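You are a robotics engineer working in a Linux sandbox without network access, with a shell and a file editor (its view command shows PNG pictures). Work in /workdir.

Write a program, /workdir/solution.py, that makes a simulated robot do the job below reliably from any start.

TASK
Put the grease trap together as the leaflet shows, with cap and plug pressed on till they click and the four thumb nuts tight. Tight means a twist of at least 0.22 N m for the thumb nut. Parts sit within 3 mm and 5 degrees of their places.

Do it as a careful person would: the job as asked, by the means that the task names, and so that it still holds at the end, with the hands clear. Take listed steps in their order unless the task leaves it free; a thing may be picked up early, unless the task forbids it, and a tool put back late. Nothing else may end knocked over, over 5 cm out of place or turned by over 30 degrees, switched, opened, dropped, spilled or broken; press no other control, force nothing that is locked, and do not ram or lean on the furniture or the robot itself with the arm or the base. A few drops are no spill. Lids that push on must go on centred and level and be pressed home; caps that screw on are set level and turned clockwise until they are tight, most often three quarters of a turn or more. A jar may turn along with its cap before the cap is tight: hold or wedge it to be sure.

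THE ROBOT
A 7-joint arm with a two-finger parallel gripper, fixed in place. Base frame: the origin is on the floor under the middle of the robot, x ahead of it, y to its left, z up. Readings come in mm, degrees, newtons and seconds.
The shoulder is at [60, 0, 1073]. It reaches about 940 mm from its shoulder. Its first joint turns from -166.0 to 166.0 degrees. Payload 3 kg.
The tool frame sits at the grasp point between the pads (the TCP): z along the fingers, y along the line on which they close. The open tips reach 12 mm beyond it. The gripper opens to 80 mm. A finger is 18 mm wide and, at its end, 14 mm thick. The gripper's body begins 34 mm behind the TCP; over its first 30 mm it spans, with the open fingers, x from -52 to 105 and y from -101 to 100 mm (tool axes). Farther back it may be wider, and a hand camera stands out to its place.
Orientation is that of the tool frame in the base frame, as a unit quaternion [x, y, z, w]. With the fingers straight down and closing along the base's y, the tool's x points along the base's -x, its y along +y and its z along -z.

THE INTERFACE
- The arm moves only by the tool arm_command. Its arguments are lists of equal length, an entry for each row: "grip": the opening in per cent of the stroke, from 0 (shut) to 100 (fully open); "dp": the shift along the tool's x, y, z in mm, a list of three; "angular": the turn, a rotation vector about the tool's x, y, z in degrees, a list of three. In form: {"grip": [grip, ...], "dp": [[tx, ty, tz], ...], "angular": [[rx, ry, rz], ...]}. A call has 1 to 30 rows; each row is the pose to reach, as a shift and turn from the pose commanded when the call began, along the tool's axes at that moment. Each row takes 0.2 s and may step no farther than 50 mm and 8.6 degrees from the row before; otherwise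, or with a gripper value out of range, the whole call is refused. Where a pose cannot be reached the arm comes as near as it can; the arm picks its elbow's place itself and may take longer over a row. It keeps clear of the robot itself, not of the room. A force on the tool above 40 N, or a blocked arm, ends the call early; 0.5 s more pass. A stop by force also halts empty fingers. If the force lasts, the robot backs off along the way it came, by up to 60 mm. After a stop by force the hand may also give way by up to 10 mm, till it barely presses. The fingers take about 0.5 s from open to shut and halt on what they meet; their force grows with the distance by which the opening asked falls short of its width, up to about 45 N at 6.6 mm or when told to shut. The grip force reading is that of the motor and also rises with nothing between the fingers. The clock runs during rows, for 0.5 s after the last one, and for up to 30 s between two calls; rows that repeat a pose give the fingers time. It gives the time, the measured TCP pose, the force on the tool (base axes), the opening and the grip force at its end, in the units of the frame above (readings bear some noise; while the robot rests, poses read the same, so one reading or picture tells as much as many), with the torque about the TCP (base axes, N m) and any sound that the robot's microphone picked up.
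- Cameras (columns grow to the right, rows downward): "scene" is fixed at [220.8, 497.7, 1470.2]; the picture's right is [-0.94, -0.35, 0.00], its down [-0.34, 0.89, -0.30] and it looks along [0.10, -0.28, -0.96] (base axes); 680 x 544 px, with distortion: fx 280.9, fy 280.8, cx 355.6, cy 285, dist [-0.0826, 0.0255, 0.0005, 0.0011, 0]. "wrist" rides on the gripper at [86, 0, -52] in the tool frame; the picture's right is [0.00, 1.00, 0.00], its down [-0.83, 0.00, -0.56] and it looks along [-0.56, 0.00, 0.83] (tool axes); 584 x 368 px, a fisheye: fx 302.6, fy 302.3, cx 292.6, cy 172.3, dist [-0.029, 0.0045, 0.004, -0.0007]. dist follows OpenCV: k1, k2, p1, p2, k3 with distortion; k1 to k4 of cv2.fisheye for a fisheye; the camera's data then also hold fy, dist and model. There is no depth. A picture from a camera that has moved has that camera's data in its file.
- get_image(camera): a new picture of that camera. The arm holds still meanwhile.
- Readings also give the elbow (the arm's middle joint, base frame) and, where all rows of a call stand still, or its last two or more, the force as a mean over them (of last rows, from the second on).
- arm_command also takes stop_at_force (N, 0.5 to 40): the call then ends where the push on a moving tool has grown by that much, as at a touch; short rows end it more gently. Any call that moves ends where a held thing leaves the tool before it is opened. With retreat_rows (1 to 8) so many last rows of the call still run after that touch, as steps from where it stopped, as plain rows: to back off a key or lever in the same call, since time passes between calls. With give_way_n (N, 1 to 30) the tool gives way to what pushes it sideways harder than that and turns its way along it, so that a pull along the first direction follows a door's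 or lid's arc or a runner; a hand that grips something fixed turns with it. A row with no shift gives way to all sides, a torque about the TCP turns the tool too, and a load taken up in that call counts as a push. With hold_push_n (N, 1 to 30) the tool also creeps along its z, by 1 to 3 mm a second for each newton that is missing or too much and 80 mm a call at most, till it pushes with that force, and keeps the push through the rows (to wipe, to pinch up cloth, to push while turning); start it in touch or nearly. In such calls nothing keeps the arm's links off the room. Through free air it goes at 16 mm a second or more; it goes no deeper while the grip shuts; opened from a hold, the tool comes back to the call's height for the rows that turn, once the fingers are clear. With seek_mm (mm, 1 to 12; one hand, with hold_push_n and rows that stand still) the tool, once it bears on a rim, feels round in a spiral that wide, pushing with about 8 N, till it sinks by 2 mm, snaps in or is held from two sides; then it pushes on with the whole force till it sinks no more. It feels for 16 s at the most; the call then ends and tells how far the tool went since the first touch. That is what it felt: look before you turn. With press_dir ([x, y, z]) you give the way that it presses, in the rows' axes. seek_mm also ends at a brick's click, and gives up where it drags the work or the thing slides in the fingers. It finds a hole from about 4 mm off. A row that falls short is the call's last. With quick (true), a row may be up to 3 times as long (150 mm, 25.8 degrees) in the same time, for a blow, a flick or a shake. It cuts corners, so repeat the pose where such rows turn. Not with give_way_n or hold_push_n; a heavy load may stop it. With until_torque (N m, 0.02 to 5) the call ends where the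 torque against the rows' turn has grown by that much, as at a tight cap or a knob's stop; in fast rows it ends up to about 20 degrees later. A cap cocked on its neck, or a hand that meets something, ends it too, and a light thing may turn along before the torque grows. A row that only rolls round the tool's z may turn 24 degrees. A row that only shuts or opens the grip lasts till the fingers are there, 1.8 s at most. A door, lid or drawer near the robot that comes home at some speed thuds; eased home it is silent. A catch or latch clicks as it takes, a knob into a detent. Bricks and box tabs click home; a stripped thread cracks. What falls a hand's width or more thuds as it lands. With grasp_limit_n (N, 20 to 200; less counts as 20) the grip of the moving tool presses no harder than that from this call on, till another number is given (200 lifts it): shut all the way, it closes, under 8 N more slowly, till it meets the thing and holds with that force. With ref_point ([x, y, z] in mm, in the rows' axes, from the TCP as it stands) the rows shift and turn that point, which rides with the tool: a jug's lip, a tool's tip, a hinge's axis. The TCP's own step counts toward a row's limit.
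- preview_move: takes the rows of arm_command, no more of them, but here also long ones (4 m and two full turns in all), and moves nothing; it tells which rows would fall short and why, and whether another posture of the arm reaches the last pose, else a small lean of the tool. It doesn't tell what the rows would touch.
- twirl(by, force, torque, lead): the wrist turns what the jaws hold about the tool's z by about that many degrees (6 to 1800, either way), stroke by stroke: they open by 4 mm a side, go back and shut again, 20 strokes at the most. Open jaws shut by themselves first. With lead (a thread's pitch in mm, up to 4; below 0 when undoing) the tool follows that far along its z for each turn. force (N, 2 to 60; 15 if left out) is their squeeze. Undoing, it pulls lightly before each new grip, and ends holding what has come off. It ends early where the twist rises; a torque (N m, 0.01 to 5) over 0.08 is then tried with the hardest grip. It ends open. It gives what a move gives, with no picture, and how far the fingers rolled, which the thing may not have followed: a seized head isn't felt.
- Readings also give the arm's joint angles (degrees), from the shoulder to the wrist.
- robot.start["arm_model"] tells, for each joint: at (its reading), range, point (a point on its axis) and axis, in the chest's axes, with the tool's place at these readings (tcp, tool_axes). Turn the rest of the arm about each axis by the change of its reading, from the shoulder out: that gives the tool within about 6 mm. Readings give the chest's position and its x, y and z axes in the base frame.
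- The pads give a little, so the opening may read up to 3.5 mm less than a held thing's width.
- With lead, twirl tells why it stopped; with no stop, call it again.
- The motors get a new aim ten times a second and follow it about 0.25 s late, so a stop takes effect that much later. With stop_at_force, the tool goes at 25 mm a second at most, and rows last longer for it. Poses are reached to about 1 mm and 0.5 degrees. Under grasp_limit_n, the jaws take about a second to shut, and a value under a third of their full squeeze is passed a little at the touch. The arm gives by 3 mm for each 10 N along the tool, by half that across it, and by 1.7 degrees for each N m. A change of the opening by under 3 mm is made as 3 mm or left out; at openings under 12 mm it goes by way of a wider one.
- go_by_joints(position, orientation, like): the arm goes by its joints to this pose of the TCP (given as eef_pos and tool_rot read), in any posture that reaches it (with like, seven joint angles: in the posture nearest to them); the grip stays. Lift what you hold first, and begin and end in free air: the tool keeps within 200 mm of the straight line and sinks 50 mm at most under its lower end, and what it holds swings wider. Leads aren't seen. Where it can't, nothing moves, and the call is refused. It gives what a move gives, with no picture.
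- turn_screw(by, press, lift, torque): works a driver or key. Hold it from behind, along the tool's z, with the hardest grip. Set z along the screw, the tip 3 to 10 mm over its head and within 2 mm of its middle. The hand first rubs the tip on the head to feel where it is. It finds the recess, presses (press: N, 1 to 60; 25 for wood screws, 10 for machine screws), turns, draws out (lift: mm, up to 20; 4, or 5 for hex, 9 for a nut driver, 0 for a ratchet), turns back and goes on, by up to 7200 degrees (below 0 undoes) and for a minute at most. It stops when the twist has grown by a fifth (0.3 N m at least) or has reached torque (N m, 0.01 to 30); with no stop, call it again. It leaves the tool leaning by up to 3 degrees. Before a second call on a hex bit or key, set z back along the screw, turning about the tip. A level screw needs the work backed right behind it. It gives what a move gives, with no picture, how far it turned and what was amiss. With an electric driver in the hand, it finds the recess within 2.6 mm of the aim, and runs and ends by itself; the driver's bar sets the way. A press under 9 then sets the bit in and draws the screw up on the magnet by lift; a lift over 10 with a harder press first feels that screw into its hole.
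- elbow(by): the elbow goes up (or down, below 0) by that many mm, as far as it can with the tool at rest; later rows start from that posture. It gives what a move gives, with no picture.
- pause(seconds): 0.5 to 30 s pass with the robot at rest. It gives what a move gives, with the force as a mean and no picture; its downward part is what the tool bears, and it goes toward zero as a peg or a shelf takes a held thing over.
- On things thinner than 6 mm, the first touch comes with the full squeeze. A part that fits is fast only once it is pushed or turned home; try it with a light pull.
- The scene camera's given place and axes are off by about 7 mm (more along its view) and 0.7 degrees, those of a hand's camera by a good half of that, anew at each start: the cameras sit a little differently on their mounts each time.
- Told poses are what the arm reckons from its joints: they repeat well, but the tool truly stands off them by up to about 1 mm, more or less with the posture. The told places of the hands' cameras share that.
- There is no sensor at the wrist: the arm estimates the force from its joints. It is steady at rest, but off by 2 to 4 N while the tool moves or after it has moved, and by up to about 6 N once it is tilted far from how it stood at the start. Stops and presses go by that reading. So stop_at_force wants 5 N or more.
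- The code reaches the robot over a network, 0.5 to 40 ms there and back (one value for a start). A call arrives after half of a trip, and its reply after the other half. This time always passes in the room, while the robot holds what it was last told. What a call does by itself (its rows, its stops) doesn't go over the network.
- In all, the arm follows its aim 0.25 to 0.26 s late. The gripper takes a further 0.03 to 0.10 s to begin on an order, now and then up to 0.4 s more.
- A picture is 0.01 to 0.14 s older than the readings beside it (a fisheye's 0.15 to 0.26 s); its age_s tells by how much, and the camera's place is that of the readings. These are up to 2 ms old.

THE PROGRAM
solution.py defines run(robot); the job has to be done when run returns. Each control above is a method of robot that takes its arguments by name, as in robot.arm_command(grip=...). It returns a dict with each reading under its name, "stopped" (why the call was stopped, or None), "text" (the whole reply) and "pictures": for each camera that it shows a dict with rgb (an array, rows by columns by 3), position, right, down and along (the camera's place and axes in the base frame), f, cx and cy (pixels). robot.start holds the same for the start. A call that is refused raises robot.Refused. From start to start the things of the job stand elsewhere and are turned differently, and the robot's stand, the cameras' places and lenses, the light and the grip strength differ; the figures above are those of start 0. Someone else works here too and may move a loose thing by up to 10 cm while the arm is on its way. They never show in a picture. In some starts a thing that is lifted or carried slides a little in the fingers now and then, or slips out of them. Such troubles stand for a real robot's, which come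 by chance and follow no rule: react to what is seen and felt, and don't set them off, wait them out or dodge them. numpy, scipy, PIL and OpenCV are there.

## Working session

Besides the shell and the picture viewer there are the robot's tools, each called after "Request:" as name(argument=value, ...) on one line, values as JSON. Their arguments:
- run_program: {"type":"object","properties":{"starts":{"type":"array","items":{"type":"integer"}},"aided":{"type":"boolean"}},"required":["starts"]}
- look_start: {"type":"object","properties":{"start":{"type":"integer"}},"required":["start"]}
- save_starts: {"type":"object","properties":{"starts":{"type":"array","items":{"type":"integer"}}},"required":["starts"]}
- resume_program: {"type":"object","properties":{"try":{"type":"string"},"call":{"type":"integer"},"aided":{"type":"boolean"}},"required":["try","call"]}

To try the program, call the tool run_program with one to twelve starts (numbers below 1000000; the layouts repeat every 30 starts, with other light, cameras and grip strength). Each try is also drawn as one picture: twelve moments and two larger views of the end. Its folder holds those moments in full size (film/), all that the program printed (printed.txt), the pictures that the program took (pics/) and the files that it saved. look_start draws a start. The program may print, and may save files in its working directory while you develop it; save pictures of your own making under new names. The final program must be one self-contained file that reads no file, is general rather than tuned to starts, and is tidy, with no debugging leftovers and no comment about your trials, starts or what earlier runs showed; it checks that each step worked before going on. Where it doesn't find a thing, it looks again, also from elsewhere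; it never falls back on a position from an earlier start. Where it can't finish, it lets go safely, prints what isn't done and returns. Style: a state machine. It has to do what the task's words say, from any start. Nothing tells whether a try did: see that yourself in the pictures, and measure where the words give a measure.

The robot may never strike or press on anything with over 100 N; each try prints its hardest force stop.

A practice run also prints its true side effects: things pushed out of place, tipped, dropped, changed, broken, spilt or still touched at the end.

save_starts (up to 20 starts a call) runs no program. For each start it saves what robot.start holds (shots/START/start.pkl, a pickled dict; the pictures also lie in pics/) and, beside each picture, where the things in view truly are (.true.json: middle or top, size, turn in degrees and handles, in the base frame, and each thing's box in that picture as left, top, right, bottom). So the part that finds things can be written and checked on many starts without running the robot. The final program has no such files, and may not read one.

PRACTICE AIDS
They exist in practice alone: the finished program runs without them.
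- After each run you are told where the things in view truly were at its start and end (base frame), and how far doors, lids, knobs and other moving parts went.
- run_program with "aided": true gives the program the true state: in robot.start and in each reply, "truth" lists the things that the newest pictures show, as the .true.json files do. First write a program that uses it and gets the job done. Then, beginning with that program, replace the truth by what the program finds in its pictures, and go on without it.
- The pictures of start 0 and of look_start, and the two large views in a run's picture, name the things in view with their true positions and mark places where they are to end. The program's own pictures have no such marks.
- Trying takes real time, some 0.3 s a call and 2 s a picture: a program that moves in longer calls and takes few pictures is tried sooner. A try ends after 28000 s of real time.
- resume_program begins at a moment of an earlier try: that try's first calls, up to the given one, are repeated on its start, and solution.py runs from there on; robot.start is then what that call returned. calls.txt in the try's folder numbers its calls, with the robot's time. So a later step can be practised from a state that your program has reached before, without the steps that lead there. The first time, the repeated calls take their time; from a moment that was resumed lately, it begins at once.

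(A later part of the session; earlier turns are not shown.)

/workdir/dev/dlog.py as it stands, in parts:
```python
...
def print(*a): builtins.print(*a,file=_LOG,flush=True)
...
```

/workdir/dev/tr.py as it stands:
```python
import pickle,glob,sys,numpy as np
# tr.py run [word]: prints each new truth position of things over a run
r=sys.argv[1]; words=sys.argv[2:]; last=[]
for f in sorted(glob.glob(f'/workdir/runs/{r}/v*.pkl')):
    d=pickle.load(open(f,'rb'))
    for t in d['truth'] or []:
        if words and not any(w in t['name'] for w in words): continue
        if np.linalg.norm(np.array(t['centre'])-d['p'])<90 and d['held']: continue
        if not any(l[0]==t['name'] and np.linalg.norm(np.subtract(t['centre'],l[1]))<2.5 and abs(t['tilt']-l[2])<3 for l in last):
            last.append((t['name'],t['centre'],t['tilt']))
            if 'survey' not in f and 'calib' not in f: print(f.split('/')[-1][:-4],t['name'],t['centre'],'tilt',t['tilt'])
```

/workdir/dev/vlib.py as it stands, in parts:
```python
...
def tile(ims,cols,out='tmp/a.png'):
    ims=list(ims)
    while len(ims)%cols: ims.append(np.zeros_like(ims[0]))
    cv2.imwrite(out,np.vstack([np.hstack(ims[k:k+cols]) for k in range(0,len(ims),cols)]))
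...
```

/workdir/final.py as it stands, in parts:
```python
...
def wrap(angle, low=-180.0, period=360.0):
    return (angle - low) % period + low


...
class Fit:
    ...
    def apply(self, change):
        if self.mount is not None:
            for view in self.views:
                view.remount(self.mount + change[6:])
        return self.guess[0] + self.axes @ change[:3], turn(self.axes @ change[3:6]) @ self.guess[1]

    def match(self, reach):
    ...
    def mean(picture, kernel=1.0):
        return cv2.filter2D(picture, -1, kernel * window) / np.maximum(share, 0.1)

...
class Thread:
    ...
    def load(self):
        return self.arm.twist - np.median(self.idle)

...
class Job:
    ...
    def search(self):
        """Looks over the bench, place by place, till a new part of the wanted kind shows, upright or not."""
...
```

```bash
cd /workdir; sed -n '933,1010p' runs/023_start143/log.txt | grep -v "noted\|truth\|fit track" | cut -c1-200 | head -50; python3 dev/tr.py 020_start90 washer | tail -5; python3 dev/tr.py 020_start94 washer | tail -6; tail -1 runs/020_start90/log.txt runs/020_start94/log.txt runs/020_start90/printed.txt 2>/dev/null | cut -c1-300
```

```text
[1834s c753 2627r] retake washer 
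    look v157_retake [ 414.7  150.8 1039.6] spin 0 err [ 0.3 -0.3 -0.4] q3 -11.0
    look v158_retake [ 453.9  135.2 1040.4] spin 94 err [ 0.1 -0.   0.4] q3 -0.3
      fit_part retake [441.6 163.  898.3] tilt 2 [-0.3 -0.2  1.3 -1.6 -0.2  0. ] sup 0.20 shown 1.00
      fit_part retake [442.  163.1 905.3] tilt 0 [-0.2  0.2 -2.7  0.3 -0.1  0. ] sup 0.21 shown 1.00
      fit_part retake [441.1 164.4 921.3] tilt 2 [-1.8  0.2  2.3 -2.1 -1.3  0. ] sup 0.16 shown 1.00
      fit_part retake [440.8 158.2 931.5] tilt 1 [ 3.  -3.7  1.5 -0.1 -0.7  0. ] sup 0.17 shown 1.00
[1844s c760 2638r] find washer 
    look v159_find [ 367.   135.6 1039.7] spin -0 err [-0.2  0.3 -0.3] q3 16.1
    look v160_find [ 459.4   99.1 1039.9] spin 100 err [-0.1 -0.4 -0.1] q3 -5.2
      fit_part confirm [431.6 163.5 897. ] tilt 0 [ 0.3 -0.1  0.   0.   0.   0. ] sup 0.79 shown 1.00
[1854s c764 2650r] approach washer at [431.6 163.5 897. ] tilt 0 pitch 4 roll 0 off 0 slant 1 swerve 0 aside False spin -20 room 2
    look v161_approach [428.8 163.  961.5] spin -20 err [-0.  -0.3  0.2] q3 18.3
      fit_part approach [431.8 162.8 897. ] tilt 0 [ 0.2 -0.6  0.   0.   0.   0. ] sup 0.77 shown 1.00
      view sup 0.77
[1863s c767 2656r] take washer 
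      >> 1869.6 [433.4 163.1 916.1] [ 0.  -1.   0.1] open 0.0 ['stopped in row 4: the force on the tool passed its limit at 40 N (the readings are from after the stop); the commanded pose is now the m
[1870s c770 2670r] lost washer at [433.4 163.1 916.1] local [  74.6 -104.7  176.1]
[1873s c773 2680r] check washer sounds 
    look v162_check [ 413.5  150.3 1010. ] spin 0 err [-0.9 -0.8  0. ] q3 12.3
    look v163_check [ 413.2  244.8 1059.5] spin 0 err [-1.3 -1.  -0.5] q3 17.4
    look v164_check [ 500.3  221.8 1100.1] spin 98 err [-1.  -0.4  0.1] q3 3.6
    look v165_check [ 432.5  131.5 1009.7] spin 95 err [-0.7 -1.  -0.3] q3 0.3
      fit_part shows_seated [420.6 160.6 897.4] tilt 0 [-0.1 -0.1  0.4  0.   0.   0. ] sup 0.27 shown 1.00
    look v166_check [ 396.4  177.9 1010.3] spin -64 err [-0.1 -0.3  0.3] q3 1.0
      fit_part shows_seated [421.8 159.4 897.4] tilt 0 [0.1 0.1 0.4 0.  0.  0. ] sup 0.18 shown 1.00
[1892s c786 2695r] retake washer 
    look v167_retake [ 394.2  147.5 1040.6] spin -0 err [0.  0.2 0.6] q3 -12.1
v064_check nylon washer [524.0, 433.0, 902.0] tilt 0
v068_check nylon washer [529.0, 420.0, 904.0] tilt 0
v073_check nylon washer [535.0, 422.0, 903.0] tilt 21
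v076_find nylon washer [534.0, 420.0, 905.0] tilt 34
v079_find nylon washer [497.0, 285.0, 744.0] tilt 0
v048_check nylon washer [365.0, 769.0, 902.0] tilt 0
v052_check nylon washer [478.0, 657.0, 902.0] tilt 0
v056_check nylon washer [226.0, 632.0, 902.0] tilt 0
v060_check nylon washer [339.0, 518.0, 902.0] tilt 0
v068_check nylon washer [339.0, 552.0, 902.0] tilt 180
```

```bash
cd /workdir; cat > dev/mj_ring3.py <<'E'
import mujoco,numpy as np,sys,itertools
from scipy.spatial.transform import Rotation as R
np.set_printoptions(precision=2,suppress=True,linewidth=170)
def ring(kind,ri=.0044,ro=.013):
    g='';assets=''
    for k in range(10):
        a=2*np.pi*(k+.5)/10
        if kind=='box':
            g+=f'<geom type="box" size="{(ro-ri)/2} {ro*np.tan(np.pi/10)} .0045" pos="{(ro+ri)/2*np.cos(a)} {(ro+ri)/2*np.sin(a)} .0045" euler="0 0 {np.degrees(a)}"/>'
        else:
            v=[(r*np.cos(b)/np.cos(np.pi/10),r*np.sin(b)/np.cos(np.pi/10),z) for r in (ri,ro) for b in (a-np.pi/10,a+np.pi/10) for z in (0,.009)]
            assets+=f'<mesh name="m{k}" vertex="{" ".join(str(x) for p in v for x in p)}"/>'; g+=f'<geom type="mesh" mesh="m{k}"/>'
    return assets,g
rng=np.random.default_rng(0); h=.0045
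def boxes(L): return ''.join(f'<geom type="box" size="{(b-a)/2} {(d-c)/2} .0025" pos="{(a+b)/2} {(c+d)/2} -.0025"/>' for a,b,c,d in L)
O={'cyl':'<geom type="cylinder" size=".004 .012" pos=".08 .098 .007"/>','holes':boxes([(-.139,.139,-.098+h,.098-h),(-.139,.139,.098+h,.111),(-.08+h,.08-h,.098-h,.098+h),(.08+h,.139,.098-h,.098+h)])}
for kind,other,flag,margin in itertools.product((sys.argv[1],),O,('nativeccd="enable"','nativeccd="disable"'),(0,.0003)):
    assets,g=ring(kind)
    m=mujoco.MjModel.from_xml_string(f'<mujoco><option><flag {flag} multiccd="enable"/></option><default><geom margin="{margin}"/></default><asset>{assets}</asset><worldbody><body><freejoint/>{O[other]}</body><body><freejoint/>{g}</body></worldbody></mujoco>')
    d=mujoco.MjData(m); N=400000; bad=[]
    yaw=rng.uniform(0,36,N); tl=10**rng.uniform(-17,-2.5,N)[:,None]*rng.normal(size=(N,2)); pen=10**rng.uniform(-8,-3.7,N); off=rng.uniform(-.0004,.0004,(N,2))
    if other=='cyl':
        a=np.radians(yaw+18+36*rng.integers(0,10,N)); off=np.c_[np.cos(a),np.sin(a)]*(.0004+pen)[:,None]+np.c_[-np.sin(a),np.cos(a)]*rng.uniform(-1.3e-4,1.3e-4,N)[:,None]
    B=R.from_euler('z',rng.uniform(0,360,N)[:,None],degrees=True)*R.from_rotvec(10**rng.uniform(-12,-3,N)[:,None]*rng.normal(size=(N,3)))
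    q=(B*R.from_rotvec(np.c_[tl,0*yaw])*R.from_euler('z',yaw[:,None],degrees=True)).as_quat()[:,[3,0,1,2]]; qb=B.as_quat()[:,[3,0,1,2]]
    p=B.apply(np.c_[off+[.08,.098],-pen])+[.5,.4,.9]
    Q=np.c_[np.tile([.5,.4,.9],(N,1)),qb,p,q]
    for i in range(N):
        d.qpos[:]=Q[i]; mujoco.mj_kinematics(m,d); mujoco.mj_collision(m,d)
        if d.ncon:
            k=d.contact.dist.argmin()
            if d.contact.dist[k]<-.002: bad.append((yaw[i],d.contact.dist[k]*1e3,np.log10(np.hypot(*tl[i])),np.log10(pen[i]),*off[i]*1e3,*d.contact.frame[k,:3],*d.contact.geom[k]))
    bad=np.array(bad); print(kind,other,flag,margin,len(bad),flush=True)
    if len(bad): print(np.histogram(bad[:,0],36,(0,36))[0]); print(bad[:4])
E
(timeout 560 python3 dev/mj_ring3.py box > tmp/r1.txt 2>&1 & timeout 560 python3 dev/mj_ring3.py mesh > tmp/r2.txt 2>&1; wait); cat tmp/r1.txt tmp/r2.txt
```

```text
box cyl nativeccd="enable" 0 0
box cyl nativeccd="enable" 0.0003 0
box cyl nativeccd="disable" 0 0
box cyl nativeccd="disable" 0.0003 0
box holes nativeccd="enable" 0 46
[ 0  0  0  0  0  0  0  0  0  0  0  0  0  0  0  2 15 18  9  1  1  0  0  0  0  0  0  0  0  0  0  0  0  0  0  0]
[[ 17.14  -8.64 -15.11  -7.48  -0.19  -0.02  -0.     0.     1.     2.     8.  ]
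 [ 17.14  -8.77 -15.99  -7.35  -0.2   -0.31  -0.     0.     1.     2.     8.  ]
 [ 16.83  -8.7  -15.74  -7.89  -0.25  -0.09   0.     0.     1.     2.     8.  ]
 [ 16.84  -8.96 -16.55  -6.33  -0.37  -0.28  -0.     0.     1.     2.     8.  ]]
box holes nativeccd="enable" 0.0003 19042
[ 246 1317 2069 2262 1754  992  516  177   19    0    0    0    0    0    0   31  123  190  191  124   31    0    0    0    0    0    0    9  152  523  965 1617 2132
 1955 1325  322]
[[  2.59 -17.43  -2.58  -6.05  -0.03  -0.13  -0.27  -0.96   0.     3.    11.  ]
 [  5.7  -16.7   -4.78  -7.93  -0.31   0.33  -0.23  -0.97   0.     3.    11.  ]
 [  3.02 -12.78 -13.22  -7.9   -0.    -0.2    0.94  -0.35  -0.     2.    11.  ]
 [  3.62  -8.79 -10.02  -7.91  -0.21  -0.33  -0.47   0.88   0.     2.    11.  ]]
box holes nativeccd="disable" 0 46
[ 0  0  0  0  0  0  0  0  0  0  0  0  0  0  0  5 12 18 10  1  0  0  0  0  0  0  0  0  0  0  0  0  0  0  0  0]
[[ 16.96  -8.76 -15.97  -5.13  -0.22  -0.32   0.    -0.     1.     2.     8.  ]
 [ 17.59  -8.69 -13.63  -6.51  -0.15  -0.23  -0.    -0.     1.     2.     8.  ]
 [ 18.47 -45.68 -16.17  -4.15   0.36  -0.03  -0.    -0.     1.     3.    13.  ]
 [ 15.63  -9.01 -16.81  -6.12  -0.33  -0.36   0.    -0.     1.     2.     8.  ]]
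box holes nativeccd="disable" 0.0003 18989
[ 221 1398 2100 2135 1763 1061  517  168   15    0    0    0    0    0    0   17  121  209  214  134   18    0    0    0    0    0    0   13  163  498  972 1621 2146
 1940 1217  328]
[[   3.86   -8.69  -14.72   -5.46    0.33    0.27    0.74    0.67   -0.      3.      6.  ]
 [   3.86   -8.66   -3.17   -5.95    0.36    0.35   -0.27   -0.96    0.      3.      6.  ]
 [  31.79  -12.53   -5.59   -4.67    0.3    -0.33   -0.97   -0.23    0.      3.     10.  ]
 [  19.49 -150.53  -15.22   -6.74   -0.39    0.16   -0.     -0.      1.      2.      8.  ]]
mesh cyl nativeccd="enable" 0 0
mesh cyl nativeccd="enable" 0.0003 0
mesh cyl nativeccd="disable" 0 0
mesh cyl nativeccd="disable" 0.0003 0
mesh holes nativeccd="enable" 0 0
mesh holes nativeccd="enable" 0.0003 0
mesh holes nativeccd="disable" 0 2012
[ 39 108  66  53  97 154 189 159  74  13   3   2   1   3   1   1   0   2   2   1   4   2   3   2   1   2  16  87 143 187 140  82  75 170  86  44]
[[  5.51  -2.08  -5.88  -3.71   0.35   0.36  -0.5    0.87   0.     0.    13.  ]
 [  3.44  -2.64 -11.29  -3.71   0.13   0.22  -0.33   0.94  -0.     0.    13.  ]
 [  1.23  -2.18 -11.11  -3.74   0.19   0.26   0.62   0.78   0.08   0.     9.  ]
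 [  7.59  -2.04 -10.69  -3.78  -0.25  -0.04   0.94   0.33  -0.     0.    13.  ]]
mesh holes nativeccd="disable" 0.0003 400000
[11019 11342 11126 11100 11184 11223 11147 11012 11000 11114 11124 11232 11098 11065 11166 10874 11194 11082 11394 11139 10971 11105 11123 11223 11130 11070 11011 11120
 11249 10924 11052 11017 10986 10909 11247 11228]
[[ 16.1   -6.25  -8.49  -5.69   0.16   0.26  -0.81  -0.58   0.08   0.    12.  ]
 [ 28.19  -6.1   -2.23  -4.15   0.12  -0.25   0.68  -0.73   0.09   0.     9.  ]
 [ 20.11  -6.45  -2.68  -7.1    0.31  -0.03  -0.19  -0.98   0.08   0.     9.  ]
 [ 35.39  -3.93 -10.75  -6.93  -0.03  -0.38   0.99  -0.07   0.08   0.    12.  ]]
```

```bash
cd /workdir; cat > dev/wfeel.py <<'E'
import glob,numpy as np,re,pickle,sys
np.set_printoptions(precision=2,suppress=True,linewidth=170)
W=[];fin=[]
for f in sorted(glob.glob('runs/050_*/log.txt')):
    cur=[];F=[];want=False
    for l in open(f):
        if l.startswith('      feel'): F.append([float(x) for x in re.search(r'\[(.*)\]',l)[1].split()])
        if l.startswith('      W '):
            m=re.match(r'\s+W (\S+) (\S+) \[(.*)\]',l); cur.append((float(m[1]),float(m[2]),float(m[3].split(',')[0]) if m[3] else np.nan,*F[-1]))
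            if len(cur)==4: W.append(cur); cur=[]; want=True
        if want and 'look v' in l:
            d=pickle.load(open(f[:-7]+l.split()[1]+'.pkl','rb')); want=False
            seat=d['trap'][0]+d['trap'][1]@np.array(d['seat']); T=d['truth']
            w=min((t for t in T if 'washer' in t['name']),key=lambda t:np.linalg.norm(t['centre']-seat)); lid=[t for t in T if 'lid' in t['name']][0]
            fin.append(((w['yaw']-lid['yaw'])%18-9,w['yaw']-W[-1][-1][2]))
W=np.array(W);fin=np.array(fin); print('final error',np.sort(fin[:,0]),fin[:,0].std())
rel=((W[:,:,2]-W[:,:,1]+18)%36-18).ravel(); o=W[:,:,0].ravel()
for a in range(0,18,2):
    k=(np.abs(rel)>=a)&(np.abs(rel)<a+2); print(a,np.unique(o[k],return_counts=True))
w=W[:,:,0]-W[:,:,0].mean(1,keepdims=True); est=np.degrees(np.angle((w*np.exp(10j*np.radians(W[:,:,1]))).sum(1)))/10
e=(est-W[:,-1,2]+18)%36-18; calm=np.ptp(W[:,:,2],axis=1)<=1; print('calm',calm.sum(),e[calm].std(),'others',e[~calm].std(), 'final calm',fin[calm,0].std())
for k in np.flatnonzero(~calm):
    h=np.radians(W[k,:,1]); print('dy',np.diff(W[k,:,2]),'rel',((W[k,:,2]-W[k,:,1]+18)%36-18).round(),'Fy',(W[k,:,3]*np.cos(h)+W[k,:,4]*np.sin(h)).round(1),'Fz',W[k,:,5],'err',fin[k,0])
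E
python3 dev/wfeel.py
```

```text
final error [-6. -4. -3. -3. -3. -3. -3. -2. -2. -2. -2. -1. -1. -1. -1. -1. -1. -1. -1. -1. -1.  0.  0.  0.  0.  1.  1.  1.  1.  1.  1.  1.  1.  1.  1.  1.  1.  1.  1.  2.  2.  2.
  2.  2.  2.  3.] 1.8981634741689626
0 (array([24.6, 24.8, 24.9, 25. , 25.2]), array([4, 3, 4, 3, 4]))
2 (array([24.5, 24.6, 24.7, 24.8, 24.9, 25. , 25.2]), array([1, 2, 3, 4, 3, 7, 4]))
4 (array([24.5, 24.6, 24.7, 24.8, 24.9, 25. , 25.2]), array([2, 5, 3, 3, 4, 4, 2]))
6 (array([24.4, 24.7, 24.8, 24.9, 25. ]), array([ 3,  5, 10,  2,  3]))
8 (array([24.3, 24.4, 24.5, 24.6, 24.7, 24.8]), array([1, 1, 2, 2, 1, 1]))
10 (array([24.1, 24.2, 24.3, 24.4, 24.5, 24.6, 24.7]), array([2, 1, 2, 7, 5, 4, 1]))
12 (array([23.8, 23.9, 24. , 24.1, 24.2, 24.4, 24.5]), array([1, 1, 1, 9, 2, 8, 3]))
14 (array([23.8, 23.9, 24. , 24.1, 24.2, 24.4]), array([2, 2, 5, 9, 5, 1]))
16 (array([23.8, 24. , 24.1, 24.2]), array([2, 3, 8, 4]))
calm 29 1.1430149266643073 others 2.7273707917782164 final calm 1.3408429031188678
dy [ 3. -5.  0.] rel [-12.   0.   5.  13.] Fy [ 0.9 -1.2  0.1 -0.5] Fz [2.7 0.  1.2 1.9] err -2.0
dy [-3.  0.  0.] rel [11. 18. -9. -1.] Fy [-0.9  0.1 -0.3 -0.5] Fz [1.2 0.4 0.  0. ] err -1.0
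dy [-1.  0. -8.] rel [ 12. -16.  -7.  -5.] Fy [-0.1 -0.6  1.   0.6] Fz [ 1.5  0.1 -1.1 -1.8] err -6.0
dy [ 0.  1. -3.] rel [ -2.   8.  17. -12.] Fy [1.4 0.6 0.6 2.5] Fz [ 0.9 -1.7 -1.5  0.5] err -2.0
dy [0. 0. 2.] rel [  6.  15. -12.  -1.] Fy [-1.6 -0.2  0.2  1.3] Fz [-1.4 -0.7 -1.  -3.2] err 2.0
dy [1. 2. 0.] rel [  5.  15. -10.  -1.] Fy [ 0.4  0.1 -1.4  0.1] Fz [-1.9 -2.5 -3.5 -4.8] err 2.0
dy [1. 0. 1.] rel [  4.  14. -13.  -3.] Fy [-0.4 -0.1 -0.7 -1.5] Fz [-3.5 -1.9 -2.7 -0.9] err 1.0
dy [ 0. -4.  0.] rel [-7.  2.  7. 16.] Fy [ 1.2  1.2  0.6 -0.1] Fz [-0.3  0.1  0.8 -0.2] err -2.0
dy [-2.  0.  1.] rel [ 17. -12.  -3.   7.] Fy [ 0.7 -1.1 -1.5 -0. ] Fz [1.7 2.6 1.  1.4] err 1.0
dy [ 1. -4. -1.] rel [  4.  14. -17.  -9.] Fy [-5.1 -3.  -3.6 -2.7] Fz [5.9 6.8 5.2 6.5] err -3.0
dy [ 0. -2.  0.] rel [  2.  11. -18.  -9.] Fy [-0.6  0.4 -0.5  1.3] Fz [-0.7 -1.1 -1.1 -0.5] err -1.0
dy [ 0.  0. -5.] rel [-15.  -6.   3.   7.] Fy [-1.2 -1.3 -1.9 -2.4] Fz [0.6 1.2 1.  0.7] err -2.0
dy [1. 2. 0.] rel [  3.  14. -12.  -3.] Fy [-0.  -1.9 -0.7 -2.7] Fz [2.6 1.2 1.6 0.5] err 1.0
dy [ 0.  0. -4.] rel [18. -9. -0.  4.] Fy [1.7 1.2 0.5 1.1] Fz [-0.4 -2.2 -1.5 -1.5] err -3.0
dy [ 0. 14.  0.] rel [-11.  -2. -15.  -6.] Fy [-2.   0.3 -0.9 -1.2] Fz [-0.8  0.8 -0.9 -1.7] err 3.0
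dy [-5.  0.  0.] rel [ 14. -18.  -9.  -0.] Fy [ 0.2  3.7 -0.6 -1.6] Fz [-0.8 -1.7 -1.4 -2.2] err -4.0
dy [ 0.  0. -3.] rel [ 13. -14.  -5.   1.] Fy [ 0.2  0.8 -0.6 -0.6] Fz [-2.4 -0.6 -2.4  0.4] err -3.0
```

```bash
cd /workdir; cat > dev/mc_settle.py <<'E'
import numpy as np
rng=np.random.default_rng(0); wrap=lambda a,l,p:(a-l)%p+l
risk=lambda e:np.interp(np.abs(wrap(e,-9,18)),np.arange(9)+.5,[.004,.08,.23,.45,.8,1,.92,.6,.12])/.47
def trial(starts,tol,gain):
    c=rng.uniform(0,36); off=rng.uniform(0,.37)
    for k,s in enumerate(starts):
        A=s+np.array([-13.5,13.5,4.5,-4.5]); w=[]
        for a in A:
            u=rng.random(); c+=rng.normal()*(4.5 if u<.12 else .6 if u<.3 else 0)
            w.append(np.round((23*np.cos(np.radians(wrap(c-a,-18,36)))+off+rng.normal()*.09)/.37)*.37)
        ph=np.angle((w-np.mean(w))@np.exp(10j*np.radians(A)),deg=True)/10; miss=wrap(9-ph,-9,18)
        close=k and abs(miss)<tol; c+=miss*(gain if close else 1)+rng.normal()*.3
        if close: break
    return risk(c-9),k+1,wrap(c-9,-9,18)
for cfg in [((0,),2,.5),((0,2),2,.5),((0,2,-2),2,.5),((0,2,-2,1),2,.5),((0,2,-2,1,-1),1.5,.5),((0,2,-2,1,-1),2.5,.6),((0,0,0,0,0),2,.6),((0,2,-2,1,-1,3,-3),1,.5)]:
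    r=np.array([trial(*cfg) for _ in range(6000)]); print(cfg,r[:,:2].mean(0).round(3),r[:,2].std().round(2))
E
python3 dev/mc_settle.py
```

```text
((0,), 2, 0.5) [0.266 1.   ] 2.0
((0, 2), 2, 0.5) [0.264 2.   ] 1.95
((0, 2, -2), 2, 0.5) [0.239 2.636] 1.89
((0, 2, -2, 1), 2, 0.5) [0.221 3.068] 1.82
((0, 2, -2, 1, -1), 1.5, 0.5) [0.212 3.309] 1.76
((0, 2, -2, 1, -1), 2.5, 0.6) [0.217 2.855] 1.84
((0, 0, 0, 0, 0), 2, 0.6) [0.198 2.599] 1.75
((0, 2, -2, 1, -1, 3, -3), 1, 0.5) [0.207 3.932] 1.78
```

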